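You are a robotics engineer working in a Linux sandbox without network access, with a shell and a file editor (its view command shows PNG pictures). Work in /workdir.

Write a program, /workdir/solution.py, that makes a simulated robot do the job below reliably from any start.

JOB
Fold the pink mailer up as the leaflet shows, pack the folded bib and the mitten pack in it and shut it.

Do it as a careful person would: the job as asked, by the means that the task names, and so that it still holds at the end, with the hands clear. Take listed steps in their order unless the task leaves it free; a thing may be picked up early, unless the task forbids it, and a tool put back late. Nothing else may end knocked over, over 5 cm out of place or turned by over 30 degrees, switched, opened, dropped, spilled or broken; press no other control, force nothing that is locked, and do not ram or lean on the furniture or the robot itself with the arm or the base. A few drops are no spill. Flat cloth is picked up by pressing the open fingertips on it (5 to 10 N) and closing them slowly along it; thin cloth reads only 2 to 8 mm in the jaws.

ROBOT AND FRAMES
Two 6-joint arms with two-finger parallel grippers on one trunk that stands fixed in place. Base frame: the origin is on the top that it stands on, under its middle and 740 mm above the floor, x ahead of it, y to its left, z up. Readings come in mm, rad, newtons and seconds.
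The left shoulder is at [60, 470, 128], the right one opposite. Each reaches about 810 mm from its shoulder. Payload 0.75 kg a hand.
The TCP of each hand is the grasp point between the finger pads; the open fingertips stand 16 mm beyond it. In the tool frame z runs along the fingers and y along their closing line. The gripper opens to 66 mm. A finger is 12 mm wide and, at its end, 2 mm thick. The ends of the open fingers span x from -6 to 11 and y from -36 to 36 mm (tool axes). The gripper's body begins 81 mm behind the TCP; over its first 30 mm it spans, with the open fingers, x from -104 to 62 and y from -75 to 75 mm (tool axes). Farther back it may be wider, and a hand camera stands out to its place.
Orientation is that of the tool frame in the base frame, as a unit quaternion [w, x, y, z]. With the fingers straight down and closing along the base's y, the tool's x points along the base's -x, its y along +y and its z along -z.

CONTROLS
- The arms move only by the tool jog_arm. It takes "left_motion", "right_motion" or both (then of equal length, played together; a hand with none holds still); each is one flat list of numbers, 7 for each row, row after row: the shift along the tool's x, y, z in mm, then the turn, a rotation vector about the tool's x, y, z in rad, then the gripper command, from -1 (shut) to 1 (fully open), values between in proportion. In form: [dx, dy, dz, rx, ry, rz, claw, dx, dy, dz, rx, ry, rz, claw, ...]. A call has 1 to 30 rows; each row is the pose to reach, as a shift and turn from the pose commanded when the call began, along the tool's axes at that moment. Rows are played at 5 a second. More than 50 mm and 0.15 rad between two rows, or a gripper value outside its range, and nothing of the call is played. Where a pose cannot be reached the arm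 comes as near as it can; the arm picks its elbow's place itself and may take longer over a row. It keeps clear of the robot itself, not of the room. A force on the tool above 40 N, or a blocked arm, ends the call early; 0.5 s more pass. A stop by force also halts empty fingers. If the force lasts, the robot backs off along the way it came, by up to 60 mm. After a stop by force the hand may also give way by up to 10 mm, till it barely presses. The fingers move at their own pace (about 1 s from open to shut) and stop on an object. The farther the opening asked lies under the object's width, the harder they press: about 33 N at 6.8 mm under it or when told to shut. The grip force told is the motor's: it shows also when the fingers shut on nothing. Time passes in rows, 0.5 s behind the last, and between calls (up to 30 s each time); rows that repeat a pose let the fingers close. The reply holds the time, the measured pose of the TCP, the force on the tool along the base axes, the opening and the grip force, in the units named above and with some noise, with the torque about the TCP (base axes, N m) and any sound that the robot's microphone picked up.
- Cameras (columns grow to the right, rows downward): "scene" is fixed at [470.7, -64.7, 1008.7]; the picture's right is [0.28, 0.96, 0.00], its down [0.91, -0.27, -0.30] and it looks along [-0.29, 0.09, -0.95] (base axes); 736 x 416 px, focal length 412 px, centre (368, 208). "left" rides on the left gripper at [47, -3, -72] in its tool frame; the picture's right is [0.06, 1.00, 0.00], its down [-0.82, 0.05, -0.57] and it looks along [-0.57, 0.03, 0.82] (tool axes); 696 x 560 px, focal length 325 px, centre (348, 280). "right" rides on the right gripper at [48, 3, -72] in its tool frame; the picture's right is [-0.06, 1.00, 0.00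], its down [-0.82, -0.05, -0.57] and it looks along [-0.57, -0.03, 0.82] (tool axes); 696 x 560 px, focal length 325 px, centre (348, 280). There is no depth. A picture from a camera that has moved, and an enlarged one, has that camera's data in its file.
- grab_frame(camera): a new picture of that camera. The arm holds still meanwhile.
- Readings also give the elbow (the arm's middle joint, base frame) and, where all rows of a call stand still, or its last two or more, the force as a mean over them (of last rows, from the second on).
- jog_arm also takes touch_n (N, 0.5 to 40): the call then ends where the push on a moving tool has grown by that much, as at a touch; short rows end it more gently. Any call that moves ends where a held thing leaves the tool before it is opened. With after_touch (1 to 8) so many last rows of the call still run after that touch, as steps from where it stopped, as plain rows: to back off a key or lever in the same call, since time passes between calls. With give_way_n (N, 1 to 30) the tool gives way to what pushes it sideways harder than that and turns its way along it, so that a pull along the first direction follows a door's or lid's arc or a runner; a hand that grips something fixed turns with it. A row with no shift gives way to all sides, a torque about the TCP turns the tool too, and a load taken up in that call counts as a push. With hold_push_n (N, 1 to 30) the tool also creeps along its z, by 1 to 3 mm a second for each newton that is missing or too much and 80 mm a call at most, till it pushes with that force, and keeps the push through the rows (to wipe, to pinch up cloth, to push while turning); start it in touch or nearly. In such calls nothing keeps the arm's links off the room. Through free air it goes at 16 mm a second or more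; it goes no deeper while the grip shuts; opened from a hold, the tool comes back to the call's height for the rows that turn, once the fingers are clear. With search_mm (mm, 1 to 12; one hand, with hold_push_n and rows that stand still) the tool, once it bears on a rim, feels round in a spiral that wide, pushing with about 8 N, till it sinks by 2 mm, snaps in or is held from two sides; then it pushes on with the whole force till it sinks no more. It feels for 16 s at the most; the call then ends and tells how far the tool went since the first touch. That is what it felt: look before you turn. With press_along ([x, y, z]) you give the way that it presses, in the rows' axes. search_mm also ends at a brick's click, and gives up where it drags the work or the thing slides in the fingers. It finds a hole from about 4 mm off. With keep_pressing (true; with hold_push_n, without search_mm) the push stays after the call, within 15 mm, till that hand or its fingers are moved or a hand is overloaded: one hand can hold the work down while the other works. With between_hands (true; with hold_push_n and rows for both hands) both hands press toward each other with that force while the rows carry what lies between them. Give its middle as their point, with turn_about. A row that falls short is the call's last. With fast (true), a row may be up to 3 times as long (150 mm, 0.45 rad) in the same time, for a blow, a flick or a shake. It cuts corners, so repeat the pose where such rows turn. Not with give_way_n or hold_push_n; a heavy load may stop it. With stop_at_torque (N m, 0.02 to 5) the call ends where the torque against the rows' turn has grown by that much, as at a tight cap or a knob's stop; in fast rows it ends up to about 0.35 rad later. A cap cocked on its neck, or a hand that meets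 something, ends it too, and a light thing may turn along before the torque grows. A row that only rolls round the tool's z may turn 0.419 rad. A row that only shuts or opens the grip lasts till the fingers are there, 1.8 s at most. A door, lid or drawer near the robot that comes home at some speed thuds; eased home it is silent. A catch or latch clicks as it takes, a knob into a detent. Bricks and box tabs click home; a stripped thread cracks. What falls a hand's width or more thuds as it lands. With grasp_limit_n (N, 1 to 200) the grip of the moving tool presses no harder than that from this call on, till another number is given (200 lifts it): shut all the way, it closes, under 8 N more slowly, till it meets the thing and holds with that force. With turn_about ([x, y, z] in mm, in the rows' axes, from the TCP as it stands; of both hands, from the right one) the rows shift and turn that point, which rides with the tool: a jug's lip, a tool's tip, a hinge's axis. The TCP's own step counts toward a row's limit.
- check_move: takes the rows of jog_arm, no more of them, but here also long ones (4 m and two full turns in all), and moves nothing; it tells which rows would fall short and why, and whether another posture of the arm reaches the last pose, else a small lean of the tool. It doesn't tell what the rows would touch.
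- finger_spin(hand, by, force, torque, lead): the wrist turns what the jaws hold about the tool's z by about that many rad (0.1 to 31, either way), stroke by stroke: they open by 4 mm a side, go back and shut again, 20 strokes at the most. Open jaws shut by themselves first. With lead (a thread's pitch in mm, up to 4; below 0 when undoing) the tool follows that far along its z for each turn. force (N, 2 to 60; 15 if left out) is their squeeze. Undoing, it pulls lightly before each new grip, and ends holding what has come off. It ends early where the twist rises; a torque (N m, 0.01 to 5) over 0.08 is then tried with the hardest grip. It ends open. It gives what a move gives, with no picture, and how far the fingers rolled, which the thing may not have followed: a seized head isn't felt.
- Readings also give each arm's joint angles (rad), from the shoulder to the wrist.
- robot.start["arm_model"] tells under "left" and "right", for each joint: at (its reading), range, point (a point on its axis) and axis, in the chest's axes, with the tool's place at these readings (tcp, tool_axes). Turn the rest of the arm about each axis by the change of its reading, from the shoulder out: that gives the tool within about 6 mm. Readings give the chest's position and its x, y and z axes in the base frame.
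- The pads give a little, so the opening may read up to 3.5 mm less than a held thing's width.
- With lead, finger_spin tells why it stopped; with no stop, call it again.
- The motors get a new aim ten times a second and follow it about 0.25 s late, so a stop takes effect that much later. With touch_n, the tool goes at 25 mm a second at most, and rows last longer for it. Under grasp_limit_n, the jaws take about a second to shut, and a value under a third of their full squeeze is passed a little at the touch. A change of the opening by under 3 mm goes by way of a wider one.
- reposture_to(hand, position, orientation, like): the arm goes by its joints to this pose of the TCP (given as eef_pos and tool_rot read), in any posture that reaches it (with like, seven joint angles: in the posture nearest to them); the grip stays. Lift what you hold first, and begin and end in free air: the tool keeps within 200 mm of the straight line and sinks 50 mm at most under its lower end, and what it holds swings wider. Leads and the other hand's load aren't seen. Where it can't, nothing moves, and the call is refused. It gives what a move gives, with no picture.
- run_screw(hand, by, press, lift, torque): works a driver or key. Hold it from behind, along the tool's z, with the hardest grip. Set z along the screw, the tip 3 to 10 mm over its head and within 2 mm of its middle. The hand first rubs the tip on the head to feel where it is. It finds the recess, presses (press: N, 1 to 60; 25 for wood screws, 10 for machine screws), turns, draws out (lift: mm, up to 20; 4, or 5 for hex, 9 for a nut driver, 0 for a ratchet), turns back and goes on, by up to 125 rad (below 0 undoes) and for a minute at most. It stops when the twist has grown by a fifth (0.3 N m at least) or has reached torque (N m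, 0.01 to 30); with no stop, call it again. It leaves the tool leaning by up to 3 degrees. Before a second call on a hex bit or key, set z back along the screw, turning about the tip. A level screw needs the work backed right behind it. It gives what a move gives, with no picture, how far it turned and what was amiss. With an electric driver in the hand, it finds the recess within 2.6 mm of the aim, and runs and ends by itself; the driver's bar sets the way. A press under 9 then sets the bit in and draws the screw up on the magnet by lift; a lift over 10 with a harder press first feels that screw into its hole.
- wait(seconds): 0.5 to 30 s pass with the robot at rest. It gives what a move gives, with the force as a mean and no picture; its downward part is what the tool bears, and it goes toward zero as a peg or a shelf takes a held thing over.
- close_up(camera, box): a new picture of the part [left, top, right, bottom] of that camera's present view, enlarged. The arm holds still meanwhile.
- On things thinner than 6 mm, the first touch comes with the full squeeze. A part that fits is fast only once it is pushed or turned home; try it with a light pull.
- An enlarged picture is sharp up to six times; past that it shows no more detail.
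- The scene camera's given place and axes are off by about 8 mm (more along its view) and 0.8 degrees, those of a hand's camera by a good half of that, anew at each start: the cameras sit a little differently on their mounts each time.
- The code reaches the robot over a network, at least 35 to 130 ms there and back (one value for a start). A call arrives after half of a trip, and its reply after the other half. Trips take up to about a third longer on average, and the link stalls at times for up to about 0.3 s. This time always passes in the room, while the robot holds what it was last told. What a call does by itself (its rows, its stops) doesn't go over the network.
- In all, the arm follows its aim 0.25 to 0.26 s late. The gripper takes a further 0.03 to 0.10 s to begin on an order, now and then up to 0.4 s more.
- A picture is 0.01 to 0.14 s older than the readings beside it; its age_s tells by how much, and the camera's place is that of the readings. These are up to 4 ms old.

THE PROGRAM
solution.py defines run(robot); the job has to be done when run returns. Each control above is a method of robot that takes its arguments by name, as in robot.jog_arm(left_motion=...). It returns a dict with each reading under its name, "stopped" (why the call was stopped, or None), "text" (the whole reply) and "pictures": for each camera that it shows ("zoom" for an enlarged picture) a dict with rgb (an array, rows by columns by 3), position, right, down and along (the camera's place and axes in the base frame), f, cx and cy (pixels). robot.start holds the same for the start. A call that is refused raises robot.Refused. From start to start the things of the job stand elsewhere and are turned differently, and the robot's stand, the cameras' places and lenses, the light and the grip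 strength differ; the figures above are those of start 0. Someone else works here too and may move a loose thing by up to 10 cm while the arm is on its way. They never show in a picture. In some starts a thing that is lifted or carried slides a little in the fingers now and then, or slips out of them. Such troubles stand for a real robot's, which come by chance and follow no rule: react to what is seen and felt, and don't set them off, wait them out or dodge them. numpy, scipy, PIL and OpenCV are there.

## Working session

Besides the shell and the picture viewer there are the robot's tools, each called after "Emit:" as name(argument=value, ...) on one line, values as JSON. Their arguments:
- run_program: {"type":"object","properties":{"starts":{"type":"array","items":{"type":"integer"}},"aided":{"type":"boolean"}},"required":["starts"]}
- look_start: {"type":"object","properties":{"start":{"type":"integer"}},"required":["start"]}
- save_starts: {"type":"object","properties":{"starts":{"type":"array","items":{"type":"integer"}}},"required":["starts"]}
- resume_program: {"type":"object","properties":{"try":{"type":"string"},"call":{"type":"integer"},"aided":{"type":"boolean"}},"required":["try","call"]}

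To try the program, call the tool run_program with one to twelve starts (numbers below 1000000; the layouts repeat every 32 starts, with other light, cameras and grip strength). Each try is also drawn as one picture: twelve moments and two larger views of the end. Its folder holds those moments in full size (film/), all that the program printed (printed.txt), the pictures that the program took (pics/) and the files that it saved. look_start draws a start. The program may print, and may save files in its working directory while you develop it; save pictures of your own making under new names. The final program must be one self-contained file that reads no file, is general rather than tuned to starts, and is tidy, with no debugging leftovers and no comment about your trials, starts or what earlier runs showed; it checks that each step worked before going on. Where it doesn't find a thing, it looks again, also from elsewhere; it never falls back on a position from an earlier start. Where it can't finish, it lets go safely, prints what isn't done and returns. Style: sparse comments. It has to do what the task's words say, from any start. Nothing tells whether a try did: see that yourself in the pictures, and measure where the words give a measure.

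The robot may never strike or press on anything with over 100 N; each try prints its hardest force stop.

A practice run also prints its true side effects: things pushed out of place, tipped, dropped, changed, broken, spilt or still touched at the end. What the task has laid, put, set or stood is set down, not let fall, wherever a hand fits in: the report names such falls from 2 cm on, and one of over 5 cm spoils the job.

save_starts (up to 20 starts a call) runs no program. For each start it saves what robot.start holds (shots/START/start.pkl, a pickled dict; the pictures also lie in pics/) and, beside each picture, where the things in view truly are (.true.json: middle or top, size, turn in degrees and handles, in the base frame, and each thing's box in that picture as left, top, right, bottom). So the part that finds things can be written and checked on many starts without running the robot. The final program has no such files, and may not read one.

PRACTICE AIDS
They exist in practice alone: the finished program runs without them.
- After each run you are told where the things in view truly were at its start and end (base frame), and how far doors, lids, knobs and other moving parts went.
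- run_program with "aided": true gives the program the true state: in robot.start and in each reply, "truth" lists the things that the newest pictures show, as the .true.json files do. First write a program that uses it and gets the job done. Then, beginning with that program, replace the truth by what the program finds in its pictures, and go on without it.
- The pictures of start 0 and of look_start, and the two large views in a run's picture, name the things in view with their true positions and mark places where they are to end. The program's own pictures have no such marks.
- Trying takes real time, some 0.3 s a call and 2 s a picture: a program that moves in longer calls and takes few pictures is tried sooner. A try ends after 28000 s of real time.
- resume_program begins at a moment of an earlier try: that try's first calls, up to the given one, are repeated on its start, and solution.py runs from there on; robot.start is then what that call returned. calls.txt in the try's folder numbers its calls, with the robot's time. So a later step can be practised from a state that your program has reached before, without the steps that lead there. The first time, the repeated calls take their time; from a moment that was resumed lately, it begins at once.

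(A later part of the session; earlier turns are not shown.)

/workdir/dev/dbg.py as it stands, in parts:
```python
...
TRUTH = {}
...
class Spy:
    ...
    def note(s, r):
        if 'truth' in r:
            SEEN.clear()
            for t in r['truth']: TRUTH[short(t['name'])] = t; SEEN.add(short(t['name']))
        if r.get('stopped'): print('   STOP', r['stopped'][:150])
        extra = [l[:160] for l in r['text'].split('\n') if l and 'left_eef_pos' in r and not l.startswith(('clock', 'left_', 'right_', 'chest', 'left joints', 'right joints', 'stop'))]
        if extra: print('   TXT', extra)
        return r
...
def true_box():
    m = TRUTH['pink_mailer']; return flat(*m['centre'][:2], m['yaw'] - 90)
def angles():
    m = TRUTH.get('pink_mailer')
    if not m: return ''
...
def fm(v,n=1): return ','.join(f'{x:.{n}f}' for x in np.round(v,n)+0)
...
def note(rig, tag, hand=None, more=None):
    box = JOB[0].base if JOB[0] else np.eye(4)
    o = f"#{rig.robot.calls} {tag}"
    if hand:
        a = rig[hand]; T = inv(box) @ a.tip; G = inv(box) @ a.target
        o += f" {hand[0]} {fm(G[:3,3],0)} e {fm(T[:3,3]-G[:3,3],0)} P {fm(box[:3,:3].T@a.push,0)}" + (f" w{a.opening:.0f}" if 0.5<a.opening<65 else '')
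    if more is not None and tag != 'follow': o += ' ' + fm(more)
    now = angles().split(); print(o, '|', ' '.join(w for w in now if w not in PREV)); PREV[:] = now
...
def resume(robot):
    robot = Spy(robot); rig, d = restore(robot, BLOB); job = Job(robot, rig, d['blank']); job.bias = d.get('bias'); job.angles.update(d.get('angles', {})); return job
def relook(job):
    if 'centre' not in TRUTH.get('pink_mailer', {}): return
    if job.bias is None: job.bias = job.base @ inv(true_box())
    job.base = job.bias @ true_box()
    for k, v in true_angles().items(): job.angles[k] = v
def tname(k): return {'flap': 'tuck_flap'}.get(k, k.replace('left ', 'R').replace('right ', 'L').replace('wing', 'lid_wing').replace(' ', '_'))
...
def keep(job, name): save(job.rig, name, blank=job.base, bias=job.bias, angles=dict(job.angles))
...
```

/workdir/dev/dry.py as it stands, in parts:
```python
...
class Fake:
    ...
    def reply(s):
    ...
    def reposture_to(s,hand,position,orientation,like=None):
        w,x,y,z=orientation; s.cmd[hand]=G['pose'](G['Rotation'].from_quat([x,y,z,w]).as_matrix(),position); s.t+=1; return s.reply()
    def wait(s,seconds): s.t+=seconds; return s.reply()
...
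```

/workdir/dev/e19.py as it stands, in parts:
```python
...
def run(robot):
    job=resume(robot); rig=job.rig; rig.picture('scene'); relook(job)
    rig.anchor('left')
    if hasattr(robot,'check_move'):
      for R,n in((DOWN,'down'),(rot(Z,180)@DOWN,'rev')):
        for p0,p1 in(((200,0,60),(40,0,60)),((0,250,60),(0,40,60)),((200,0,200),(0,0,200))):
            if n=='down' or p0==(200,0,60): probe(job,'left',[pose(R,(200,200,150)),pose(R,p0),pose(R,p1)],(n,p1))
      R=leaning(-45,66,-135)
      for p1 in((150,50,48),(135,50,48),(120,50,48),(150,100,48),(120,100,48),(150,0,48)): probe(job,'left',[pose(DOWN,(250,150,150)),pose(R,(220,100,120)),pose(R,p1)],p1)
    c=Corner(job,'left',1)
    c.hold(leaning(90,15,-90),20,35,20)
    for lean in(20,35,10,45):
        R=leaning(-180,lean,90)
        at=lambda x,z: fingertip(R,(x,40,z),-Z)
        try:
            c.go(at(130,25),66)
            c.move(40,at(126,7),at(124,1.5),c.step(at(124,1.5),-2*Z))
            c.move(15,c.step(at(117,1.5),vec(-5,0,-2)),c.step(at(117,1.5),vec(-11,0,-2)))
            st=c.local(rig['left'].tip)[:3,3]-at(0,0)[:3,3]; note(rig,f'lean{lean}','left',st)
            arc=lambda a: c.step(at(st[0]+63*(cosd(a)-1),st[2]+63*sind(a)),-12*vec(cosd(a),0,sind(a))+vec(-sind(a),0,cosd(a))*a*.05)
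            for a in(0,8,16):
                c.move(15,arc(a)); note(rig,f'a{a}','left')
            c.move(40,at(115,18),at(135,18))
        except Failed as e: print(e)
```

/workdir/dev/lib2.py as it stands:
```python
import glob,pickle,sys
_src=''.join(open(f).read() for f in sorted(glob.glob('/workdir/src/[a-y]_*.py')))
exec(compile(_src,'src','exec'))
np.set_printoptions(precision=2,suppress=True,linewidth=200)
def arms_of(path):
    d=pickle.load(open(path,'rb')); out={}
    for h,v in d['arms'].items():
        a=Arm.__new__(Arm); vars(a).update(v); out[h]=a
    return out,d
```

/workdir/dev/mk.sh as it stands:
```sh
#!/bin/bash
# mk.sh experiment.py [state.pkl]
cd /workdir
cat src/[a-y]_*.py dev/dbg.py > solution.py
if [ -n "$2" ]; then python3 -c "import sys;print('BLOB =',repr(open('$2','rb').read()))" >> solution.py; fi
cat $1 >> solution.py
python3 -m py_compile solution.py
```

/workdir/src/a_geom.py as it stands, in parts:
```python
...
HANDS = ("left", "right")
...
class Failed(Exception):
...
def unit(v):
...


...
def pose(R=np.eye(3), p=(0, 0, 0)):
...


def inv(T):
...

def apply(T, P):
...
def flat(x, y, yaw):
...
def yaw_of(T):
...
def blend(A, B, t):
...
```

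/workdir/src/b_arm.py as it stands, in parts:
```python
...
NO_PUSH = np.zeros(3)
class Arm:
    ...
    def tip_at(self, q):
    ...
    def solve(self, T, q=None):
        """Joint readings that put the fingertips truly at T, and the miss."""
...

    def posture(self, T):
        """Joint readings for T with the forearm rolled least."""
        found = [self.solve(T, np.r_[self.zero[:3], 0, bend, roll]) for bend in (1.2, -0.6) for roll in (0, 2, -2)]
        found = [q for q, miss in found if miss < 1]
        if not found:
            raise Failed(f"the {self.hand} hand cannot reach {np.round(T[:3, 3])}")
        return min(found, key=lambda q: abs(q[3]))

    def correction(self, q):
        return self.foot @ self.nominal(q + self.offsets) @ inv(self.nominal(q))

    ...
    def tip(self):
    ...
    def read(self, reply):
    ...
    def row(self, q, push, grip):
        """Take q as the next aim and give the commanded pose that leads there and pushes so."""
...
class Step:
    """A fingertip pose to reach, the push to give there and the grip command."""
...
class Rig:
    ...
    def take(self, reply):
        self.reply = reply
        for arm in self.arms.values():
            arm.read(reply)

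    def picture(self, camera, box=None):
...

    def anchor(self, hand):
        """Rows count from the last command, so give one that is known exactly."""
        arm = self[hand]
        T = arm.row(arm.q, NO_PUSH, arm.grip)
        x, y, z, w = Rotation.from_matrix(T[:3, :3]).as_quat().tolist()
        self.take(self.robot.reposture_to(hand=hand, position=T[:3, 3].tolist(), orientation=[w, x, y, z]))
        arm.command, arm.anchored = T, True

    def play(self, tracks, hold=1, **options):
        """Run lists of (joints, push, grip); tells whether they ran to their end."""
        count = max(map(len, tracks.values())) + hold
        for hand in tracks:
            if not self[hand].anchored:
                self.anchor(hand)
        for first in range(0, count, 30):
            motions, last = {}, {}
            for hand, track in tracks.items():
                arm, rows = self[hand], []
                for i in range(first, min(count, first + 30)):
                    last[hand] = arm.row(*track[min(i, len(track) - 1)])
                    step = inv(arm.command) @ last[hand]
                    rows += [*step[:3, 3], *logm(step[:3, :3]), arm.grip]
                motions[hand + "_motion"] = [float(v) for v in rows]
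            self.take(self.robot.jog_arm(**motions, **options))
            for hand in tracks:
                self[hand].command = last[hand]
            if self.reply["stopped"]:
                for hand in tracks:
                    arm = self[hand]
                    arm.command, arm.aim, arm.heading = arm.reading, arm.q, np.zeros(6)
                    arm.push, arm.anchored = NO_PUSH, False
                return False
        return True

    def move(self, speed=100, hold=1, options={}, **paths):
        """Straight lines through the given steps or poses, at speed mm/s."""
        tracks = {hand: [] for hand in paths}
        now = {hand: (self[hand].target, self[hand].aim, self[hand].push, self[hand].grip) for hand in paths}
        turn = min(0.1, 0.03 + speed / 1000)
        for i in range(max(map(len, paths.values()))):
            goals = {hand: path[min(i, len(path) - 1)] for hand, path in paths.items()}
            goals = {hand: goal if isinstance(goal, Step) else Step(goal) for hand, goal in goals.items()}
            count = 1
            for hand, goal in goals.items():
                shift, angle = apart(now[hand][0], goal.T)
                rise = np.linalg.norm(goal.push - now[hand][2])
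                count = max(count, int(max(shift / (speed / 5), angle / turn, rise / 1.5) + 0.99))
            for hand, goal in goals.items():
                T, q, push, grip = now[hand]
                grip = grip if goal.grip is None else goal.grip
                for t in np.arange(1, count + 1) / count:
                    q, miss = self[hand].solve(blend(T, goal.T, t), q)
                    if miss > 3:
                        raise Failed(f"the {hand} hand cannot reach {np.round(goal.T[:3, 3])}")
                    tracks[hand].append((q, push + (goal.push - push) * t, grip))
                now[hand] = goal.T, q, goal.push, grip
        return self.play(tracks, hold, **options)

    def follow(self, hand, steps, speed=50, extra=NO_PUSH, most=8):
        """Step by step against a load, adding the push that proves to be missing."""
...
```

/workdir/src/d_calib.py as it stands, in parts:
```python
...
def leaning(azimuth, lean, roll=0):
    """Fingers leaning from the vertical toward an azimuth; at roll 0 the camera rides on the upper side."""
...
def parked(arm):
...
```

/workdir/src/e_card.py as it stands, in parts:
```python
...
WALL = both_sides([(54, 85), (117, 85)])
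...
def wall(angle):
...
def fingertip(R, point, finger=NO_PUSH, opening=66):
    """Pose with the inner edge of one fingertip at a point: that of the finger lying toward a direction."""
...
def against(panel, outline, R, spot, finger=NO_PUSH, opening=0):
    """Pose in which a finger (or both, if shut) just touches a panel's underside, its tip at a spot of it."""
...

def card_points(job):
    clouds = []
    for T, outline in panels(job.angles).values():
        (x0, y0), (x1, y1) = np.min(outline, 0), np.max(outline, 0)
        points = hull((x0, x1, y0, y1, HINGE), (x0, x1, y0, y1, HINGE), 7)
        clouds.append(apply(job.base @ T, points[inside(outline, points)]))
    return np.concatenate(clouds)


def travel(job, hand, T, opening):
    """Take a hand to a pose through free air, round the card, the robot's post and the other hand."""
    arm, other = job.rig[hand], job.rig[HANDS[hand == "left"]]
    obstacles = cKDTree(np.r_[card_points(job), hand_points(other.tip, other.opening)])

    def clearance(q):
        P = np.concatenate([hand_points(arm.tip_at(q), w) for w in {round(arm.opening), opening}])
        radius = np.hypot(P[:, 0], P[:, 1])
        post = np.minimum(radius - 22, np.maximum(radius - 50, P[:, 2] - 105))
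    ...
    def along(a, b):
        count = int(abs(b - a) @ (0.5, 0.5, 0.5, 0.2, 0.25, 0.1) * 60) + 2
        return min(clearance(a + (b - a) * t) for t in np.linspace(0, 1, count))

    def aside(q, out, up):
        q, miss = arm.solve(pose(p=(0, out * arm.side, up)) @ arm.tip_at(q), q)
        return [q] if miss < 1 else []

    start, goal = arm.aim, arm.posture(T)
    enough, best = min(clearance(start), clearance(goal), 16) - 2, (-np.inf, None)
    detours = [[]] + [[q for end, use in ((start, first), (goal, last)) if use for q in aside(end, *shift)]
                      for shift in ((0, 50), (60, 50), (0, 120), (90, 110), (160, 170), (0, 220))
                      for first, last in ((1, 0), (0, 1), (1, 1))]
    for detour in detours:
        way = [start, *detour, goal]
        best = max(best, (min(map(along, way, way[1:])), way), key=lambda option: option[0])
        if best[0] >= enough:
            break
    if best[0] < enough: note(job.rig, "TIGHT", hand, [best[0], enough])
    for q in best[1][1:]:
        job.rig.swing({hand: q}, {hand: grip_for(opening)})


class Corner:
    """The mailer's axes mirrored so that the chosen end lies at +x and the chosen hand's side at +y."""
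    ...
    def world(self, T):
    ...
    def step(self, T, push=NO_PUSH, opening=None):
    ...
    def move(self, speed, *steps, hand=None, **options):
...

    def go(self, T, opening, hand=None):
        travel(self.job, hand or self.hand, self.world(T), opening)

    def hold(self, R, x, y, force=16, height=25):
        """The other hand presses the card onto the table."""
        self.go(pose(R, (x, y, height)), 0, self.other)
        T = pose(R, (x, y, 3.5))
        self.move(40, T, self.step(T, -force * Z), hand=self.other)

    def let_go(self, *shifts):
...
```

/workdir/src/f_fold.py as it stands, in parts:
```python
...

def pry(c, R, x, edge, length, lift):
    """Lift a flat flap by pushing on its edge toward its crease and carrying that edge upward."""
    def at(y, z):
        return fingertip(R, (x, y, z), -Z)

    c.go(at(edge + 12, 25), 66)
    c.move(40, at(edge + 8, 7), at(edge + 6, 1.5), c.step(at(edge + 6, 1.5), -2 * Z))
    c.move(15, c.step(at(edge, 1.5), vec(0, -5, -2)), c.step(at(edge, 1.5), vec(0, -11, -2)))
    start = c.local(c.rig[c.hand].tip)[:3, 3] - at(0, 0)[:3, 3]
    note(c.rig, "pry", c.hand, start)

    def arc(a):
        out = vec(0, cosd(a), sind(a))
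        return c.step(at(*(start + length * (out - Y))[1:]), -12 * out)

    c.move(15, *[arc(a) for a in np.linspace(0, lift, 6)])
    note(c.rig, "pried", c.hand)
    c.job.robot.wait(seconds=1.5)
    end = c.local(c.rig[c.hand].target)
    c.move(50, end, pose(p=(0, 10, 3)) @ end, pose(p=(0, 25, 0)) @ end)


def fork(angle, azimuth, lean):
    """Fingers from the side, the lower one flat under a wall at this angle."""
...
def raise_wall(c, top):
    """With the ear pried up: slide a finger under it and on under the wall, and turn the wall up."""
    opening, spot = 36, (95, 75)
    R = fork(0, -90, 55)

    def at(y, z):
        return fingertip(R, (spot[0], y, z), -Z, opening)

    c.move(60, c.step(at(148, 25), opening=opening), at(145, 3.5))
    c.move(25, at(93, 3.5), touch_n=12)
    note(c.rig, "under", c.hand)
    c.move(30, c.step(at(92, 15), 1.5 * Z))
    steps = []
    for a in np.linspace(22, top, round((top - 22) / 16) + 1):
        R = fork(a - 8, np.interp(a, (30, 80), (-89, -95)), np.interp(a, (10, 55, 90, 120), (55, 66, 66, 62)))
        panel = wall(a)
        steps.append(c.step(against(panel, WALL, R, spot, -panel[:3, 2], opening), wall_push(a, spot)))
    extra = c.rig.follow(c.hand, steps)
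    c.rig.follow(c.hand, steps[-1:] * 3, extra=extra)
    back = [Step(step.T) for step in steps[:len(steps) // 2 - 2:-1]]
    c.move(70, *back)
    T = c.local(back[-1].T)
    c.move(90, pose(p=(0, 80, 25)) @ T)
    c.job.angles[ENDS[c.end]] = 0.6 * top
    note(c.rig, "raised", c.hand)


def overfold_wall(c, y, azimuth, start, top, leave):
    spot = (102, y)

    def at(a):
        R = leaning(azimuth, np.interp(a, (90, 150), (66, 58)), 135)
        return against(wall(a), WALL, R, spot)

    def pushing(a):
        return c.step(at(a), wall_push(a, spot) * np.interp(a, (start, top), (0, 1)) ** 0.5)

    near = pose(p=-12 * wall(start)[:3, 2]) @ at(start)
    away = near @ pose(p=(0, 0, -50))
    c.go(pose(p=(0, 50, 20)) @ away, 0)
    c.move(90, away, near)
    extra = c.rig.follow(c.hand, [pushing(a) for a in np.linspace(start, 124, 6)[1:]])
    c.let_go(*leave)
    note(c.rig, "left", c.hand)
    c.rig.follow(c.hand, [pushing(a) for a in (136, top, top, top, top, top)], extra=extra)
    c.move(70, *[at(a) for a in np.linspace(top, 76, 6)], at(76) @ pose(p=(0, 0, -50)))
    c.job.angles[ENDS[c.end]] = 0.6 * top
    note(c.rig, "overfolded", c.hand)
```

Emit:
resume_program(try="008_start4", call=36, aided=true)

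```text
start 4: the program ran to its end; ended at 170 s after 43 calls; force stops 0; side effects: gift box is still touched; picture: runs/026_start4/film.png
truly, at the start (base frame, mm): pink mailer middle [192.0, -13.0, 2.0], turned 92.0 degrees; folded bib middle [209.0, -343.0, 9.0], turned 83.0 degrees; pink mailer inside top [188.0, -13.0, 3.0], turned 92.0 degrees; mitten pack middle [263.0, 398.0, 9.0], turned 37.0 degrees; pink mailer left front ear middle [280.0, -119.0, 2.0], turned to -0.0 degrees (shut 90.0, open 0.0); pink mailer front wall middle [277.0, -10.0, 2.0], turned to 0.0 degrees (shut 90.0, open 0.0); pink mailer left outer wall middle [197.0, -133.0, 2.0], turned to -0.0 degrees (shut 90.0, open 0.0); pink mailer left wall top middle [198.0, -168.0, 2.0], turned to 0.0 degrees (shut 90.0, open 0.0); pink mailer left inner wall middle [199.0, -202.0, 2.0], turned to 0.0 degrees (shut 90.0, open 0.0); pink mailer right front ear middle [272.0, 99.0, 2.0], turned to -0.0 degrees (shut 90.0, open 0.0); pink mailer right wall top middle [186.0, 141.0, 2.0], turned to 0.0 degrees (shut 90.0, open 0.0); pink mailer right outer wall middle [188.0, 107.0, 2.0], turned to -0.0 degrees (shut 90.0, open 0.0); pink mailer right inner wall middle [185.0, 176.0, 2.0], turned to 0.0 degrees (shut 90.0, open 0.0); pink mailer left back ear middle [112.0, -125.0, 2.0], turned to 0.0 degrees (shut 90.0, open 0.0); pink mailer back wall middle [107.0, -17.0, 2.0], turned to -0.0 degrees (shut 90.0, open 0.0); pink mailer right back ear middle [104.0, 92.0, 2.0], turned to 0.0 degrees (shut 90.0, open 0.0)
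truly, at the end (base frame, mm): pink mailer middle [193.0, -15.0, 2.0], turned 92.0 degrees; folded bib middle [209.0, -343.0, 9.0], turned 83.0 degrees; pink mailer inside top [189.0, -15.0, 3.0], turned 92.0 degrees; mitten pack middle [263.0, 398.0, 9.0], turned 37.0 degrees; pink mailer front wall middle [278.0, -12.0, 2.0], turned to 0.2 degrees (shut 90.0, open 0.0); pink mailer right outer wall middle [189.0, 105.0, 2.0], turned to 0.1 degrees (shut 90.0, open 0.0); pink mailer right front ear middle [273.0, 97.0, 2.0], turned to 0.0 degrees (shut 90.0, open 0.0); pink mailer back wall middle [107.0, -18.0, 2.0], turned to 0.0 degrees (shut 90.0, open 0.0); pink mailer right wall top middle [187.0, 140.0, 2.0], turned to -0.0 degrees (shut 90.0, open 0.0); pink mailer right back ear middle [105.0, 91.0, 2.0], turned to 0.0 degrees (shut 90.0, open 0.0); pink mailer left outer wall middle [197.0, -135.0, 2.0], turned to 0.0 degrees (shut 90.0, open 0.0); pink mailer left front ear middle [281.0, -121.0, 2.0], turned to 0.0 degrees (shut 90.0, open 0.0); pink mailer right inner wall middle [186.0, 174.0, 2.0], turned to -0.0 degrees (shut 90.0, open 0.0); pink mailer left wall top middle [198.0, -170.0, 2.0], turned to -0.0 degrees (shut 90.0, open 0.0); pink mailer lid middle [24.0, -21.0, 2.0], turned to -0.0 degrees (shut 90.0, open 0.0); pink mailer right lid wing middle [20.0, 79.0, 2.0], turned to 0.0 degrees (shut 90.0, open 0.0)
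truly, parts that move: pink mailer left front ear turns from 90 (shut) to 0 (open) degrees: -0 at the start, -0 to -0 on the way, 0 at the end; pink mailer front wall turns from 90 (shut) to 0 (open) degrees: 0 at the start, 0 to 0.2 on the way, 0.2 at the end; pink mailer left outer wall turns from 90 (shut) to 0 (open) degrees: -0 at the start, -0 to -0 on the way, 0 at the end; pink mailer left wall top turns from 90 (shut) to 0 (open) degrees: 0 at the start, 0 to 0 on the way, -0 at the end; pink mailer left inner wall turns from 90 (shut) to 0 (open) degrees: 0 at the start, 0 to 0 on the way, 0 at the end; pink mailer right front ear turns from 90 (shut) to 0 (open) degrees: -0 at the start, -0 to -0 on the way, 0 at the end; pink mailer right wall top turns from 90 (shut) to 0 (open) degrees: 0 at the start, 0 to 0 on the way, -0 at the end; pink mailer right outer wall turns from 90 (shut) to 0 (open) degrees: -0 at the start, -0 to 0.1 on the way, 0.1 at the end
('down', (40, 0, 60)) left hand would fall short: row 3 (row 3: the arm would meet the robot's body; short by 19.0 mm and 0.0 rad; no clear posture reaches the last pose from here; it does with the tool turned by [-0.192, 0.192, 0.0] rad about the base axes)
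('down', (0, 40, 60)) left hand would fall short: row 3 (row 3: the arm would meet the robot's body; short by 52.0 mm and 0.0 rad; no clear posture reaches the last pose from here)
('down', (0, 0, 200)) left hand would fall short: row 3 (row 3: the arm would meet the robot's body; short by 11.0 mm and 0.0 rad; no clear posture reaches the last pose from here; it does with the tool turned by [-0.192, 0.192, 0.0] rad about the base axes)
('rev', (40, 0, 60)) left hand would fall short: row 1, 2, 3 (row 1: joint 6 at its end (1 is at the shoulder); short by 74.0 mm and 0.977 rad; no clear posture reaches the last pose from here; it does with the tool turned by [0.0, 0.524, 0.0] rad about the base axes)
(150, 50, 48) every row is in reach
(135, 50, 48) every row is in reach
(120, 50, 48) every row is in reach
(150, 100, 48) every row is in reach
(120, 100, 48) every row is in reach
(150, 0, 48) left hand would fall short: row 3 (row 3: the arm would meet the robot's body; short by 9.0 mm and 0.0 rad; no clear posture reaches the last pose from here; it does with the tool turned by [0.07, 0.192, -0.175] rad about the base axes)
   TXT ['left hand out of reach, approached as far as the arm can: row 1 (row 1: the arm would meet the other arm; short by 13.0 mm and 0.017 rad)']
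#8 lean20 l 85,40,13 e 21,-1,20 P -11,0,-2 138.3,-0.7,21.5 | B192,-14,2 2°
#9 a0 l 107,40,33 e 5,2,-3 P -12,0,0 | 
#10 a8 l 106,40,42 e 5,5,-10 P -12,0,-1 | 
#11 a16 l 104,40,50 e 6,7,-17 P -12,0,-3 | 
#15 lean35 l 89,40,21 e 26,9,-1 P -11,0,-2 143.3,8.6,0.6 | 
#16 a0 l 116,40,20 e -1,10,0 P -12,0,0 | 
#17 a8 l 115,40,29 e 0,10,-8 P -12,0,-1 | 
#18 a16 l 113,40,37 e 3,10,-15 P -12,0,-3 | 
   TXT ['left hand out of reach, approached as far as the arm can: row 6 (row 6: the arm would meet the other arm; short by 5.0 mm and 0.017 rad)']
#22 lean10 l 84,40,7 e 50,22,-4 P -11,0,-2 166.9,22.2,-2.4 | B193,-15,2
#23 a0 l 134,40,3 e 11,18,2 P -12,0,0 w64 | 
#24 a8 l 133,40,12 e 16,15,-7 P -12,0,-1 | 
#25 a16 l 131,40,21 e 18,18,-13 P -12,0,-3 | 
#29 lean45 l 93,40,25 e 31,11,5 P -11,0,-2 147.8,11.1,6.4 | 
#30 a0 l 124,40,30 e 13,6,3 P -12,0,0 | 
#31 a8 l 123,40,39 e 14,7,-1 P -12,0,-1 | 
#32 a16 l 122,40,48 e 22,1,15 P -12,0,-3 |
```

```bash
cd /workdir; python3 - <<'E'
s=open('src/b_arm.py').read()
s=s.replace('''            if self.reply["stopped"]:''','''            if self.reply["stopped"] or "out of reach" in self.reply["text"]:''')
open('src/b_arm.py','w').write(s)
s=open('dev/e19.py').read()
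s=s[s.index('def run'):]
s=s[:s.index("    rig.anchor")]+s[s.index("    c=Corner"):]
s=s.replace("c.hold(leaning(90,15,-90),20,35,20)","c.hold(leaning(90,20,90),-15,-5,22)").replace("leaning(-180,lean,90)","leaning(-180,lean,90)").replace("(x,40,z)","(x,25,z)").replace("(20,35,10,45)","(20,35,45)")
open('dev/e19.py','w').write(s)
E
dev/mk.sh dev/e19.py dev/s4.pkl; python3 dev/dry.py | cut -c1-150 | head -8
```

```text
dry ok 24 moves 64 s
#10 move ['left'] hand/f-:-2
#11 move ['left'] hand/f-:-2
#12 move ['left'] hand/f-:-2
#13 move ['left'] hand/f-:-1
```

Emit:
resume_program(try="008_start4", call=36, aided=true)

```text
start 4: the program ran to its end; ended at 149 s after 24 calls; force stops 1, the hardest at 40 N; side effects: gift box is still touched; picture: runs/027_start4/film.png
truly, at the start (base frame, mm): pink mailer middle [192.0, -13.0, 2.0], turned 92.0 degrees; folded bib middle [209.0, -343.0, 9.0], turned 83.0 degrees; pink mailer inside top [188.0, -13.0, 3.0], turned 92.0 degrees; mitten pack middle [263.0, 398.0, 9.0], turned 37.0 degrees; pink mailer left front ear middle [280.0, -119.0, 2.0], turned to -0.0 degrees (shut 90.0, open 0.0); pink mailer front wall middle [277.0, -10.0, 2.0], turned to 0.0 degrees (shut 90.0, open 0.0); pink mailer left outer wall middle [197.0, -133.0, 2.0], turned to -0.0 degrees (shut 90.0, open 0.0); pink mailer left wall top middle [198.0, -168.0, 2.0], turned to 0.0 degrees (shut 90.0, open 0.0); pink mailer left inner wall middle [199.0, -202.0, 2.0], turned to 0.0 degrees (shut 90.0, open 0.0); pink mailer right front ear middle [272.0, 99.0, 2.0], turned to -0.0 degrees (shut 90.0, open 0.0); pink mailer right wall top middle [186.0, 141.0, 2.0], turned to 0.0 degrees (shut 90.0, open 0.0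); pink mailer right outer wall middle [188.0, 107.0, 2.0], turned to -0.0 degrees (shut 90.0, open 0.0); pink mailer right inner wall middle [185.0, 176.0, 2.0], turned to 0.0 degrees (shut 90.0, open 0.0); pink mailer left back ear middle [112.0, -125.0, 2.0], turned to 0.0 degrees (shut 90.0, open 0.0); pink mailer back wall middle [107.0, -17.0, 2.0], turned to -0.0 degrees (shut 90.0, open 0.0); pink mailer right back ear middle [104.0, 92.0, 2.0], turned to 0.0 degrees (shut 90.0, open 0.0)
truly, at the end (base frame, mm): pink mailer middle [156.0, -23.0, 2.0], turned 92.0 degrees; folded bib middle [209.0, -343.0, 9.0], turned 83.0 degrees; mitten pack middle [263.0, 398.0, 9.0], turned 37.0 degrees; pink mailer front wall middle [242.0, -20.0, 2.0], turned to 0.0 degrees (shut 90.0, open 0.0); pink mailer back wall middle [71.0, -27.0, 2.0], turned to -0.0 degrees (shut 90.0, open 0.0); pink mailer right front ear middle [236.0, 89.0, 2.0], turned to 0.0 degrees (shut 90.0, open 0.0); pink mailer left outer wall middle [162.0, -143.0, 2.0], turned to 0.0 degrees (shut 90.0, open 0.0); pink mailer right outer wall middle [151.0, 96.0, 2.0], turned to 0.1 degrees (shut 90.0, open 0.0); pink mailer left front ear middle [245.0, -128.0, 2.0], turned to 0.0 degrees (shut 90.0, open 0.0); pink mailer left back ear middle [77.0, -136.0, 2.0], turned to 0.0 degrees (shut 90.0, open 0.0); pink mailer right back ear middle [68.0, 82.0, 2.0], turned to 0.2 degrees (shut 90.0, open 0.0); pink mailer left wall top middle [163.0, -178.0, 2.0], turned to 0.0 degrees (shut 90.0, open 0.0); pink mailer right wall top middle [150.0, 131.0, 2.0], turned to -0.1 degrees (shut 90.0, open 0.0); pink mailer lid middle [-13.0, -31.0, 2.0], turned to 0.0 degrees (shut 90.0, open 0.0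); pink mailer left inner wall middle [165.0, -212.0, 2.0], turned to -0.0 degrees (shut 90.0, open 0.0); pink mailer right inner wall middle [148.0, 166.0, 2.0], turned to -0.0 degrees (shut 90.0, open 0.0)
truly, parts that move: pink mailer left front ear turns from 90 (shut) to 0 (open) degrees: -0 at the start, -0 to -0 on the way, 0 at the end; pink mailer front wall turns from 90 (shut) to 0 (open) degrees: 0 at the start, 0 to 0.9 on the way, 0 at the end; pink mailer left outer wall turns from 90 (shut) to 0 (open) degrees: -0 at the start, -0 to 0.5 on the way, 0 at the end; pink mailer left wall top turns from 90 (shut) to 0 (open) degrees: 0 at the start, 0 to 0 on the way, 0 at the end; pink mailer left inner wall turns from 90 (shut) to 0 (open) degrees: 0 at the start, 0 to 0 on the way, -0 at the end; pink mailer right front ear turns from 90 (shut) to 0 (open) degrees: -0 at the start, -0 to -0 on the way, 0 at the end; pink mailer right wall top turns from 90 (shut) to 0 (open) degrees: 0 at the start, -0.1 to 0 on the way, -0.1 at the end; pink mailer right outer wall turns from 90 (shut) to 0 (open) degrees: -0 at the start, -0 to 0.2 on the way, 0.1 at the end
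   STOP stopped in row 8 (right hand): the force on the tool passed its limit at 40 N (the readings are from after the stop); the commanded pose is now the me
a hand met something
#13 lean35 l 89,25,21 e -41,-12,4 P -11,0,-2 76.3,-11.8,5.5 | B157,-23,2 2°
#14 a0 l 49,25,25 e -40,-8,6 P -12,0,0 | 
#15 a8 l 48,25,34 e -41,-6,-1 P -12,0,-1 | 
#16 a16 l 46,25,42 e -38,-4,-5 P -12,0,-3 | 
#20 lean45 l 93,25,25 e -35,-10,2 P -11,0,-2 82.1,-10.3,3.9 | 
#21 a0 l 58,25,28 e -42,-10,8 P -12,0,0 | B156,-23,2
#22 a8 l 58,25,36 e -41,-11,6 P -12,0,-1 | 
#23 a16 l 56,25,45 e -40,-9,3 P -12,0,-3 |
```

```bash
cd /workdir; python3 - <<'E'
s=open('src/b_arm.py').read()
s=s.replace('''                for hand in tracks:
                    arm = self[hand]
                    arm.command, arm.aim''','''                for arm in self.arms.values():
                    arm.command, arm.aim''')
open('src/b_arm.py','w').write(s)
s=open('src/f_fold.py').read()
s=s.replace('''def pry(c''','''def slide(job, goal, force=7):
    """Both hands press on the mailer's floor and take it to a new place on the table."""
    rig, start = job.rig, job.base
    touch = pose(leaning(-105, 18, 90), (22, 66, 3.5))
    corners = [Corner(job, hand) for hand in HANDS]
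    for c in corners:
        c.go(pose(p=(0, 0, 22)) @ touch, 0)
    rig.move(40, **{c.hand: [c.step(touch), c.step(touch, -force * Z)] for c in corners})
    seats = {c.hand: inv(start) @ c.world(touch) for c in corners}
    ways = [blend(start, goal, t) for t in np.linspace(0, 1, 9)]
    paths = {hand: [Step(B @ seat, force * (0.4 * unit((B @ seat - A @ seat)[:3, 3]) - Z)) for A, B in zip(ways, ways[1:])]
             for hand, seat in seats.items()}
    before = [rig[hand].tip[:3, 3] for hand in HANDS]
    if not rig.move(45, **{hand: path + [Step(path[-1].T, -force * Z)] for hand, path in paths.items()}):
        raise Failed("the mailer would not slide")
    after = [rig[hand].tip[:3, 3] for hand in HANDS]
    for hand in HANDS: note(rig, "slid", hand)
    turn = np.degrees(np.angle(complex(*(after[0] - after[1])[:2]) / complex(*(before[0] - before[1])[:2])))
    job.base = flat(*np.mean(after, 0)[:2], turn) @ flat(*-np.mean(before, 0)[:2], 0) @ start
    rig.move(60, **{hand: [rig[hand].tip, pose(p=(0, 0, 25)) @ rig[hand].tip] for hand in HANDS})


def pry(c''')
open('src/f_fold.py','w').write(s)
s=open('dev/dbg.py').read()
s=s.replace(''' P {fm(box[:3,:3].T@a.push,0)}"''',''' P {fm(box[:3,:3].T@a.push,0)} F{np.linalg.norm(rig['left'].force):.0f}/{np.linalg.norm(rig['right'].force):.0f}"''')
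s=s.replace("    job.base = job.bias @ true_box()\n","""    e = inv(job.bias @ true_box()) @ job.base; print('  relook off', fm(e[:2,3]), round(yaw_of(e),1))
    job.base = job.bias @ true_box()
""")
open('dev/dbg.py','w').write(s)
s=open('src/e_card.py').read()
s=s.replace('''def card_points(job):''','''def park(job, *hands):
    for hand in hands:
        travel(job, hand, job.rig[hand].tip_at(parked(job.rig[hand])), 66)


def card_points(job):''')
open('src/e_card.py','w').write(s)
E
cat > dev/e18.py <<'E'
def run(robot):
    job=resume(robot); rig=job.rig; rig.picture('scene'); relook(job)
    c=Corner(job,'left',-1)
    c.hold(leaning(90,15,90),76,-30)
    pry(c,fork(0,-90,55),76,135,50,45); note(rig,'off'); job.angles['left back ear']=22
    c.let_go((0,0,20)); relook(job); park(job,'left')
    slide(job,flat(225,45,-48)); park(job,'left'); rig.picture('scene'); relook(job); keep(job,'a1')
    c.hold(leaning(25,50,60),-25,45,16)
    raise_wall(c,118); rig.picture('scene'); relook(job); keep(job,'a2')
    if TRUTH['back']['now']<19: return
    overfold_wall(c,62,-135,68,148,[(0,0,3),(-70,-30,10),(-130,-80,20)]); keep(job,'a3')
    job.robot.wait(seconds=3); note(rig,'end')
E
dev/mk.sh dev/e18.py dev/s4.pkl; python3 dev/dry.py 1| cut -c1-150 | grep -v follow
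```

```text
0/0 2.6,124.4,11.1 | 
#10 pried l -76,91,74 e -2,0,-3 P 0,-8,-8 F0/0 | 
#12 off | 
#19 slid l 103,82,3 e 2,6,-9 P 0,0,-7 F0/0 | 
#19 slid r 1,-3,3 e -3,-6,-9 P 0,0,-7 F0/0 | 
saved a1 at call 22
#28 under l -95,82,19 e 0,-1,1 P 0,0,0 F0/0 w36 | 

)
                                        ~~~~~~~~^^^
  File "/workdir/solution.py", line 973, in run
    raise_wall(c,118); rig.picture('scene'); relook(job); keep(job,'a2')
    ~~~~~~~~~~^^^^^^^
  File "/workdir/solution.py", line 854, in raise_wall
    if not self.move(speed, **{hand: [Step(step.T, step.push + extra, step.grip)]}):
           ~~~~~~~~~^^^^^^^^^^^^^^^^^^^^^^^^^^^^^^^^^^^^^^^^^^^^^^^^^^^^^^^^^^^^^^^
  File "/workdir/solution.py", line 309, in move
    raise Failed(f"the {hand} hand cannot reach {np.round(goal.T[:3, 3])}")
<run_path>.Failed: the left hand cannot reach [239. 131.  48.]

#9 pry l -76,116,29 e -3,-11,10 P 0,-11,-2 F0/0 2.6,124.4,11.1 | 
#10 pried l -76,91,74 e -2,0,-3 P 0,-8,-8 F0/0 | 
#12 off | 
#19 slid l 103,82,3 e 2,6,-9 P 0,0,-7 F0/0 | 
#19 slid r 1,-3,3 e -3,-6,-9 P 0,0,-7 F0/0 | 
saved a1 at call 22
#28 under l -95,82,19 e 0,-1,1 P 0,0,0 F0/0 w36 | 
```

```bash
cd /workdir; cat > dev/lib3.py <<'E'
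exec(open('/workdir/dev/lib2.py').read())
import collections
arms,_d=arms_of('/workdir/dev/s4.pkl')
_G=dict(globals()); exec(open('/workdir/dev/geo.py').read(),_G)
clear,cloud,brief,qs,draw=[_G[k] for k in('clear','cloud','brief','qs','draw')]
class J:
    def __init__(s,base): s.base=base; s.rig=arms; s.angles=collections.defaultdict(float)
E
cat > /tmp/t.py <<'E'
exec(open('/workdir/dev/lib3.py').read())
for B in((225,45,-48),(200,80,-42),(235,0,-55)):
  c=Corner(J(flat(*B)),'left',-1); L=arms['left']; print(B,apply(inv(flat(*B)),(0,0,0)))
  for a in(0,22,54,86,118):
    R=fork(max(0,a-8),np.interp(a,(30,80),(-89,-95)),np.interp(a,(10,55,90,120),(55,66,66,62))); print(a,qs(L,c.world(against(wall(a),WALL,R,(95,75),-wall(a)[:3,2],36))),end='')
  print()
  for a in(68,110,148): print(a,qs(L,c.world(against(wall(a),WALL,leaning(-135,np.interp(a,(90,150),(66,58)),135),(102,62)))),end='')
  print(qs(arms['right'],c.world(pose(leaning(25,50,60),(-25,45,3)))))
E
python3 /tmp/t.py
```

```text
(225, 45, -48) [-117.11 -197.32    0.  ]
0 [ 34  23 123  60  68 126]22 [ 33  22 122  60  72 138]54 [ 31  25 118  65  78 169]86 [  31   27  113   67   77 -154]118 [  32   30  107   65   75 -116]
68 [ 37   9 150 -64 -57 -25]110 [ 39  10 143 -68 -51 -17]148 [ 42  14 136 -72 -45 -11][53 36 94 75 41 11]
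(200, 80, -42) [ -95.1  -193.28    0.  ]
0 [ 32  15 138  65  62 120]22 [ 31  14 136  65  66 133]54 [ 28  18 133  69  73 162]86 [  28   19  129   71   73 -161]118 [  29   22  124   69   70 -123]
68 [ 40   3 163 -51 -58 -33]110 [ 41   2 156 -55 -51 -25]148 [ 43   6 149 -58 -44 -21][57 41 84 70 44 17]
(235, 0, -55) [-134.79 -192.5     0.  ]
0 [ 38  31 107  56  74 131]22 [ 37  30 105  57  77 144]54 [  36   34  101 -117  -86   -4]86 [  36   36   95   65   83 -147]118 [  37   39   89   62   81 -108]
68 [ 39  16 137 -74 -57 -16]110 [ 41  17 129 -78 -52  -8]148 [ 44  21 122 -83 -46  -1][ 49  29 107  85  37   2]
```

```bash
cd /workdir; python3 - <<'E'
s=open('src/b_arm.py').read()
a=s.index("    def posture(self"); b=s.index("    def correction(self")
s=s[:a]+'''    def posture(self, T, then=()):
        """Joint readings for T from which the further poses can be followed, with the forearm rolled least."""
        def roomy(q, miss):
            return miss < 1 and np.minimum(q - self.limits[:, 0], self.limits[:, 1] - q).min() > 0.08

        def leads_on(q):
            for A, B in zip((T, *then), then):
                for t in (0.25, 0.5, 0.75, 1):
                    q, miss = self.solve(blend(A, B, t), q)
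                    if not roomy(q, miss):
                        return False
            return True

        found = [self.solve(T, np.r_[self.zero[:3], turn, bend, roll])
                 for turn in (0, 2, -2) for bend in (1.2, -0.9) for roll in (0, 2, -2)]
        for q in sorted((q for q, miss in found if roomy(q, miss)), key=lambda q: abs(q[3])):
            if leads_on(q):
                return q
        raise Failed(f"the {self.hand} hand cannot reach {np.round(T[:3, 3])}")

'''+s[b:]
a=s.index("    def anchor(self"); b=s.index("    def play(self")
s=s[:a]+'''    def anchor(self, hand, q=None):
        """Go by the joints to a posture; this also makes the command known, from which rows count."""
        arm = self[hand]
        q = arm.q if q is None else q
        T = arm.row(q, NO_PUSH, arm.grip)
        x, y, z, w = Rotation.from_matrix(T[:3, :3]).as_quat().tolist()
        self.take(self.robot.reposture_to(hand=hand, position=T[:3, 3].tolist(), orientation=[w, x, y, z],
                                          like=np.insert(q, 2, 0).tolist()))
        arm.command, arm.anchored = T, True

'''+s[b:]
s=s.replace('''        count = 1
        for hand, q in goals.items():
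            arm = self[hand]
            way =''','''        count = 1
        for hand, q in goals.items():
            arm = self[hand]
            if q[4] * arm.aim[4] < 0.05:
                self.anchor(hand, q + (arm.aim - q) * min(1, 0.02 / (abs(arm.aim - q).max() + 1e-6)))
                note(self, "flip", hand, np.degrees(arm.q - q))
            way =''')
open('src/b_arm.py','w').write(s)
s=open('src/e_card.py').read()
s=s.replace("def travel(job, hand, T, opening):","def travel(job, hand, T, opening, then=()):").replace("arm.aim, arm.posture(T)","arm.aim, arm.posture(T, then)")
s=s.replace('''    def go(self, T, opening, hand=None):
        travel(self.job, hand or self.hand, self.world(T), opening)''','''    def go(self, T, opening, then=(), hand=None):
        then = [step.T if isinstance(step, Step) else self.world(step) for step in then]
        travel(self.job, hand or self.hand, self.world(T), opening, then)''')
s=s.replace("self.go(pose(R, (x, y, height)), 0, self.other)","self.go(pose(R, (x, y, height)), 0, hand=self.other)")
open('src/e_card.py','w').write(s)
s=open('src/f_fold.py').read()
old=s[s.index("    c.move(60, c.step(at(148, 25)"):s.index("    steps = []\n")]
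s=s.replace(old,'')
s=s.replace("    R = fork(0, -90, 55)\n","").replace("fingertip(R, (spot[0], y, z), -Z, opening)","fingertip(fork(0, -90, 55), (spot[0], y, z), -Z, opening)")
s=s.replace("    extra = c.rig.follow(c.hand, steps)\n",old.replace("c.move(60, c.step(at(148, 25), opening=opening), at(145, 3.5))","c.go(at(155, 25), opening, steps)\n    c.move(60, at(145, 3.5))")+"    extra = c.rig.follow(c.hand, steps)\n")
s=s.replace("c.go(pose(p=(0, 50, 20)) @ away, 0)","c.go(pose(p=(0, 50, 20)) @ away, 0, [near, at(top)])")
open('src/f_fold.py','w').write(s)
s=open('dev/dry.py').read()
s=s.replace("position); s.t+=1;","position); s.t+=1; s.q[hand]=np.delete(like,2) if like else s.q[hand];")
open('dev/dry.py','w').write(s)
E
dev/mk.sh dev/e18.py dev/s4.pkl; python3 dev/dry.py 1| cut -c1-150 | grep -v follow
```

```text
dry ok 50 moves 115 s
#5 flip l -71,128,53 e -3,2,-3 P 0,0,0 F0/0 -0.2,0.2,-0.1,0.1,1.1,0.6 | 
#8 pry l -76,116,29 e -3,-11,10 P 0,-11,-2 F0/0 2.6,124.4,11.0 | 
#9 pried l -76,91,74 e -2,0,-3 P 0,-8,-8 F0/0 | 
#11 off | 
#13 flip l 119,406,227 e 1,0,3 P 0,0,0 F0/0 0.4,-0.1,0.1,-0.2,-1.1,-0.7 | 
#18 slid l 103,82,3 e 2,6,-9 P 0,0,-7 F0/0 | 
#18 slid r 1,-3,3 e -3,-6,-9 P 0,0,-7 F0/0 | 
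saved a1 at call 21
#25 flip l -89,146,41 e -1,-1,0 P 0,0,0 F0/0 0.1,-0.2,0.0,0.8,1.1,0.3 | 
#28 under l -95,82,19 e 0,-1,1 P 0,0,0 F0/0 w36 | 
#41 raised l -68,150,70 e 0,1,0 P 0,0,0 F0/0 w36 | 
saved a2 at call 42
#42 TIGHT l -68,150,70 e 0,1,0 P 0,0,0 F0/0 w36 -18.2,14.0 | 
#44 flip l -120,145,77 e 0,0,0 P 0,0,0 F0/0 -0.1,0.0,-0.2,-1.1,-0.9,-0.8 | 
#52 left l -31,62,44 e 0,1,-2 P 1,0,-2 F0/0 | 
#59 overfolded l -101,94,67 e 0,0,0 P 0,0,0 F0/0 | 
saved a3 at call 59
#60 end | 
```

```bash
cd /workdir; python3 - <<'E'
s=open('src/b_arm.py').read()
s=s.replace("key=lambda q: abs(q[3])):","key=lambda q: abs(q[3]) + (q[4] * self.aim[4] < 0) / 2):")
open('src/b_arm.py','w').write(s)
s=open('src/f_fold.py').read()
s=s.replace("c.go(pose(p=(0, 50, 20)) @ away, 0,","c.go(pose(p=(0, 25, 10)) @ away, 0,").replace("away = near @ pose(p=(0, 0, -50))","away = near @ pose(p=(0, 0, -25))")
open('src/f_fold.py','w').write(s)
s=open('src/e_card.py').read()
s=s.replace("[best[0], enough])","np.r_[best[0], enough, np.degrees(start), np.degrees(goal)])")
open('src/e_card.py','w').write(s)
E
dev/mk.sh dev/e18.py dev/s4.pkl; python3 dev/dry.py 1| cut -c1-150 | grep -v follow | tail -9
```

```text
#28 under l -95,82,19 e 0,-1,1 P 0,0,0 F0/0 w36 | 
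#41 raised l -68,150,70 e 0,1,0 P 0,0,0 F0/0 w36 | 
saved a2 at call 42
#51 left l -31,62,44 e 0,1,-3 P 1,0,-2 F0/0 | 
#58 overfolded l -101,94,67 e 0,0,0 P 0,0,0 F0/0 | 
saved a3 at call 58
#59 end | 
```

Emit:
resume_program(try="008_start4", call=36, aided=true)

```text
start 4: the program ran to its end; ended at 194 s after 42 calls; force stops 0; side effects: gift box is still touched; picture: runs/028_start4/film.png
truly, at the start (base frame, mm): pink mailer middle [192.0, -13.0, 2.0], turned 92.0 degrees; folded bib middle [209.0, -343.0, 9.0], turned 83.0 degrees; pink mailer inside top [188.0, -13.0, 3.0], turned 92.0 degrees; mitten pack middle [263.0, 398.0, 9.0], turned 37.0 degrees; pink mailer left front ear middle [280.0, -119.0, 2.0], turned to -0.0 degrees (shut 90.0, open 0.0); pink mailer front wall middle [277.0, -10.0, 2.0], turned to 0.0 degrees (shut 90.0, open 0.0); pink mailer left outer wall middle [197.0, -133.0, 2.0], turned to -0.0 degrees (shut 90.0, open 0.0); pink mailer left wall top middle [198.0, -168.0, 2.0], turned to 0.0 degrees (shut 90.0, open 0.0); pink mailer left inner wall middle [199.0, -202.0, 2.0], turned to 0.0 degrees (shut 90.0, open 0.0); pink mailer right front ear middle [272.0, 99.0, 2.0], turned to -0.0 degrees (shut 90.0, open 0.0); pink mailer right wall top middle [186.0, 141.0, 2.0], turned to 0.0 degrees (shut 90.0, open 0.0); pink mailer right outer wall middle [188.0, 107.0, 2.0], turned to -0.0 degrees (shut 90.0, open 0.0); pink mailer right inner wall middle [185.0, 176.0, 2.0], turned to 0.0 degrees (shut 90.0, open 0.0); pink mailer left back ear middle [112.0, -125.0, 2.0], turned to 0.0 degrees (shut 90.0, open 0.0); pink mailer back wall middle [107.0, -17.0, 2.0], turned to -0.0 degrees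 (shut 90.0, open 0.0); pink mailer right back ear middle [104.0, 92.0, 2.0], turned to 0.0 degrees (shut 90.0, open 0.0)
truly, at the end (base frame, mm): pink mailer middle [227.0, 16.0, 2.0], turned 69.0 degrees; folded bib middle [209.0, -343.0, 9.0], turned 83.0 degrees; pink mailer inside top [223.0, 18.0, 3.0], turned 69.0 degrees; mitten pack middle [263.0, 398.0, 9.0], turned 37.0 degrees; pink mailer front wall middle [306.0, -14.0, 2.0], turned to 1.2 degrees (shut 90.0, open 0.0); pink mailer right front ear middle [344.0, 88.0, 2.0], turned to 0.1 degrees (shut 90.0, open 0.0); pink mailer right outer wall middle [269.0, 128.0, 2.0], turned to 0.3 degrees (shut 90.0, open 0.0); pink mailer right back ear middle [185.0, 142.0, 17.0], turned to 40.1 degrees (shut 90.0, open 0.0); pink mailer right inner wall middle [294.0, 193.0, 2.0], turned to -0.0 degrees (shut 90.0, open 0.0); pink mailer right wall top middle [281.0, 161.0, 2.0], turned to -0.0 degrees (shut 90.0, open 0.0); pink mailer back wall middle [146.0, 47.0, 2.0], turned to 0.5 degrees (shut 90.0, open 0.0); pink mailer right lid wing middle [103.0, 170.0, 2.0], turned to 0.0 degrees (shut 90.0, open 0.0); pink mailer left front ear middle [267.0, -115.0, 2.0], turned to 0.5 degrees (shut 90.0, open 0.0); pink mailer left outer wall middle [184.0, -96.0, 2.0], turned to 0.5 degrees (shut 90.0, open 0.0); pink mailer left back ear middle [109.0, -56.0, 2.0], turned to 0.1 degrees (shut 90.0, open 0.0); pink mailer left wall top middle [172.0, -129.0, 2.0], turned to -0.2 degrees (shut 90.0, open 0.0)
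truly, parts that move: pink mailer left front ear turns from 90 (shut) to 0 (open) degrees: -0 at the start, -0 to 0.5 on the way, 0.5 at the end; pink mailer front wall turns from 90 (shut) to 0 (open) degrees: 0 at the start, 0 to 1.2 on the way, 1.2 at the end; pink mailer left outer wall turns from 90 (shut) to 0 (open) degrees: -0 at the start, -0 to 0.8 on the way, 0.5 at the end; pink mailer left wall top turns from 90 (shut) to 0 (open) degrees: 0 at the start, -0.2 to 0 on the way, -0.2 at the end; pink mailer left inner wall turns from 90 (shut) to 0 (open) degrees: 0 at the start, 0 to 0 on the way, -0 at the end; pink mailer right front ear turns from 90 (shut) to 0 (open) degrees: -0 at the start, -0 to 0.1 on the way, 0.1 at the end; pink mailer right wall top turns from 90 (shut) to 0 (open) degrees: 0 at the start, 0 to 0 on the way, -0 at the end; pink mailer right outer wall turns from 90 (shut) to 0 (open) degrees: -0 at the start, -0 to 0.3 on the way, 0.3 at the end
  relook off 0.0,0.0 -0.0
#5 flip l -71,127,53 e 1,0,0 P 0,0,0 F2/17 -0.4,-0.1,-0.5,1.3,1.3,-0.2 | B192,-13,2 2°
#8 pry l -76,116,29 e -1,-2,1 P 0,-11,-2 F12/19 1.2,133.3,2.8 | B192,-14,2 Rback_ear=1
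#9 pried l -76,99,66 e -1,2,-7 P 0,-8,-8 F5/18 | B192,-15,2 Rback_ear=7
#11 off | 
  relook off 0.0,1.0 -0.0
#13 flip l 119,407,227 e 1,-1,0 P 0,0,0 F3/3 0.8,0.2,0.5,-0.4,-1.4,-0.9 | B192,-14,2
#18 slid l 103,83,3 e 0,1,-1 P 0,0,-7 F10/10 | B221,24,2 -26°
#18 slid r 1,-2,3 e 3,-3,-1 P 0,0,-7 F10/10 | 
  relook off -1.2,20.5 -19.9
saved a1 at call 21
#25 flip l -88,146,40 e -2,-3,0 P 0,0,0 F3/25 0.7,-0.2,-0.3,1.1,1.2,0.5 | 
#28 under l -95,82,19 e -1,2,-1 P 0,0,0 F4/24 w36 | Rback_ear=28
#30 follow l -91,65,26 e 1,5,-3 P 1,0,1 F8/26 w37 | B225,18,2 -22° Lfront_ear=0 Louter=1 Rback_ear=34 back=6 lid=-1
#31 follow l -81,67,37 e 2,-1,2 P 2,-3,2 F4/25 w36 | B226,16,2 -21° Louter=0 Rback_ear=90 back=3 front=1
#32 follow l -68,70,45 e 4,-2,4 P 2,-3,1 F4/24 w36 | Rback_ear=94 back=1
#33 follow l -54,72,48 e 4,0,2 P 3,-1,0 F6/25 w36 | Rback_ear=93
#34 follow l -41,75,46 e 5,2,-1 P 3,-1,-2 F5/25 w36 | Rback_ear=92
#35 follow l -29,77,40 e 4,2,-2 P 2,-1,-3 F5/24 w36 | Rback_ear=51
#36 follow l -19,80,32 e 0,2,-5 P 1,-1,-3 F4/25 w36 | 
#37 follow l -19,80,32 e 0,2,-4 P 1,-1,-1 F3/26 w36 | 
#38 follow l -19,80,32 e 1,0,-2 P 1,-1,0 F2/25 w36 | 
#39 follow l -19,80,32 e 1,-1,0 P 0,0,1 F3/25 w36 | 
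#41 raised l -68,150,70 e 0,-1,0 P 0,0,0 F3/25 w36 | B227,16,2 Rback_ear=40 back=0 lid?=-1
  relook off -8.5,5.3 -5.0
saved a2 at call 42
```

```bash
cd /workdir; python3 - <<'E'
s=open('src/f_fold.py').read()
s=s.replace("def slide(job, goal, force=7):","def slide(job, goal, spots, force=7):")
s=s.replace('''    touch = pose(leaning(-105, 18, 90), (22, 66, 3.5))
''','''    touch = {hand: pose(leaning(-100, 16, 90), (*spot, 3.5)) for hand, spot in spots.items()}
''').replace("@ touch, 0)","@ touch[c.hand], 0)").replace("[c.step(touch), c.step(touch, -force * Z)]","[c.step(touch[c.hand]), c.step(touch[c.hand], -force * Z)]").replace("c.world(touch)","c.world(touch[c.hand])")
open('src/f_fold.py','w').write(s)
E
cat > dev/e18.py <<'E'
def run(robot):
    job=resume(robot); rig=job.rig; rig.picture('scene'); relook(job)
    c=Corner(job,'left',-1)
    c.hold(leaning(90,15,90),76,-30)
    pry(c,fork(0,-90,55),76,135,50,45); note(rig,'off'); job.angles['left back ear']=22
    c.let_go((0,0,20)); relook(job); park(job,'left')
    for i in range(3):
        slide(job,flat(222,48,-47),dict(left=(-75,66),right=(80,75))); rig.picture('scene'); relook(job)
        if abs(yaw_of(job.base)+47)<3: break
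    park(job,'left'); keep(job,'a1')
    c.hold(leaning(25,50,60),-25,45,16)
    raise_wall(c,118); rig.picture('scene'); relook(job); keep(job,'a2')
    if TRUTH['back']['now']<19: return
    overfold_wall(c,62,-135,68,148,[(0,0,3),(-70,-30,10),(-130,-80,20)]); keep(job,'a3')
    job.robot.wait(seconds=3); note(rig,'end')
E
dev/mk.sh dev/e18.py dev/s4.pkl; python3 dev/dry.py 1| cut -c1-150 | grep -v "follow\|flip\|slid"
```

```text
dry ok 51 moves 118 s
#8 pry l -76,116,29 e -3,-11,10 P 0,-11,-2 F0/0 2.6,124.4,11.0 | 
#9 pried l -76,91,74 e -2,0,-3 P 0,-8,-8 F0/0 | 
#11 off | 
saved a1 at call 22
#29 under l -95,82,19 e 0,-1,1 P 0,0,0 F0/0 w36 | 
#42 raised l -68,150,70 e 0,1,0 P 0,0,0 F0/0 w36 | 
saved a2 at call 43
#52 left l -31,62,44 e 0,1,-3 P 1,0,-2 F0/0 | 
#59 overfolded l -101,94,67 e 0,0,0 P 0,0,0 F0/0 | 
saved a3 at call 59
#60 end | 

#16 swing ['left'] hand/rail:1
#17 swing ['right'] hand/rail:2
```

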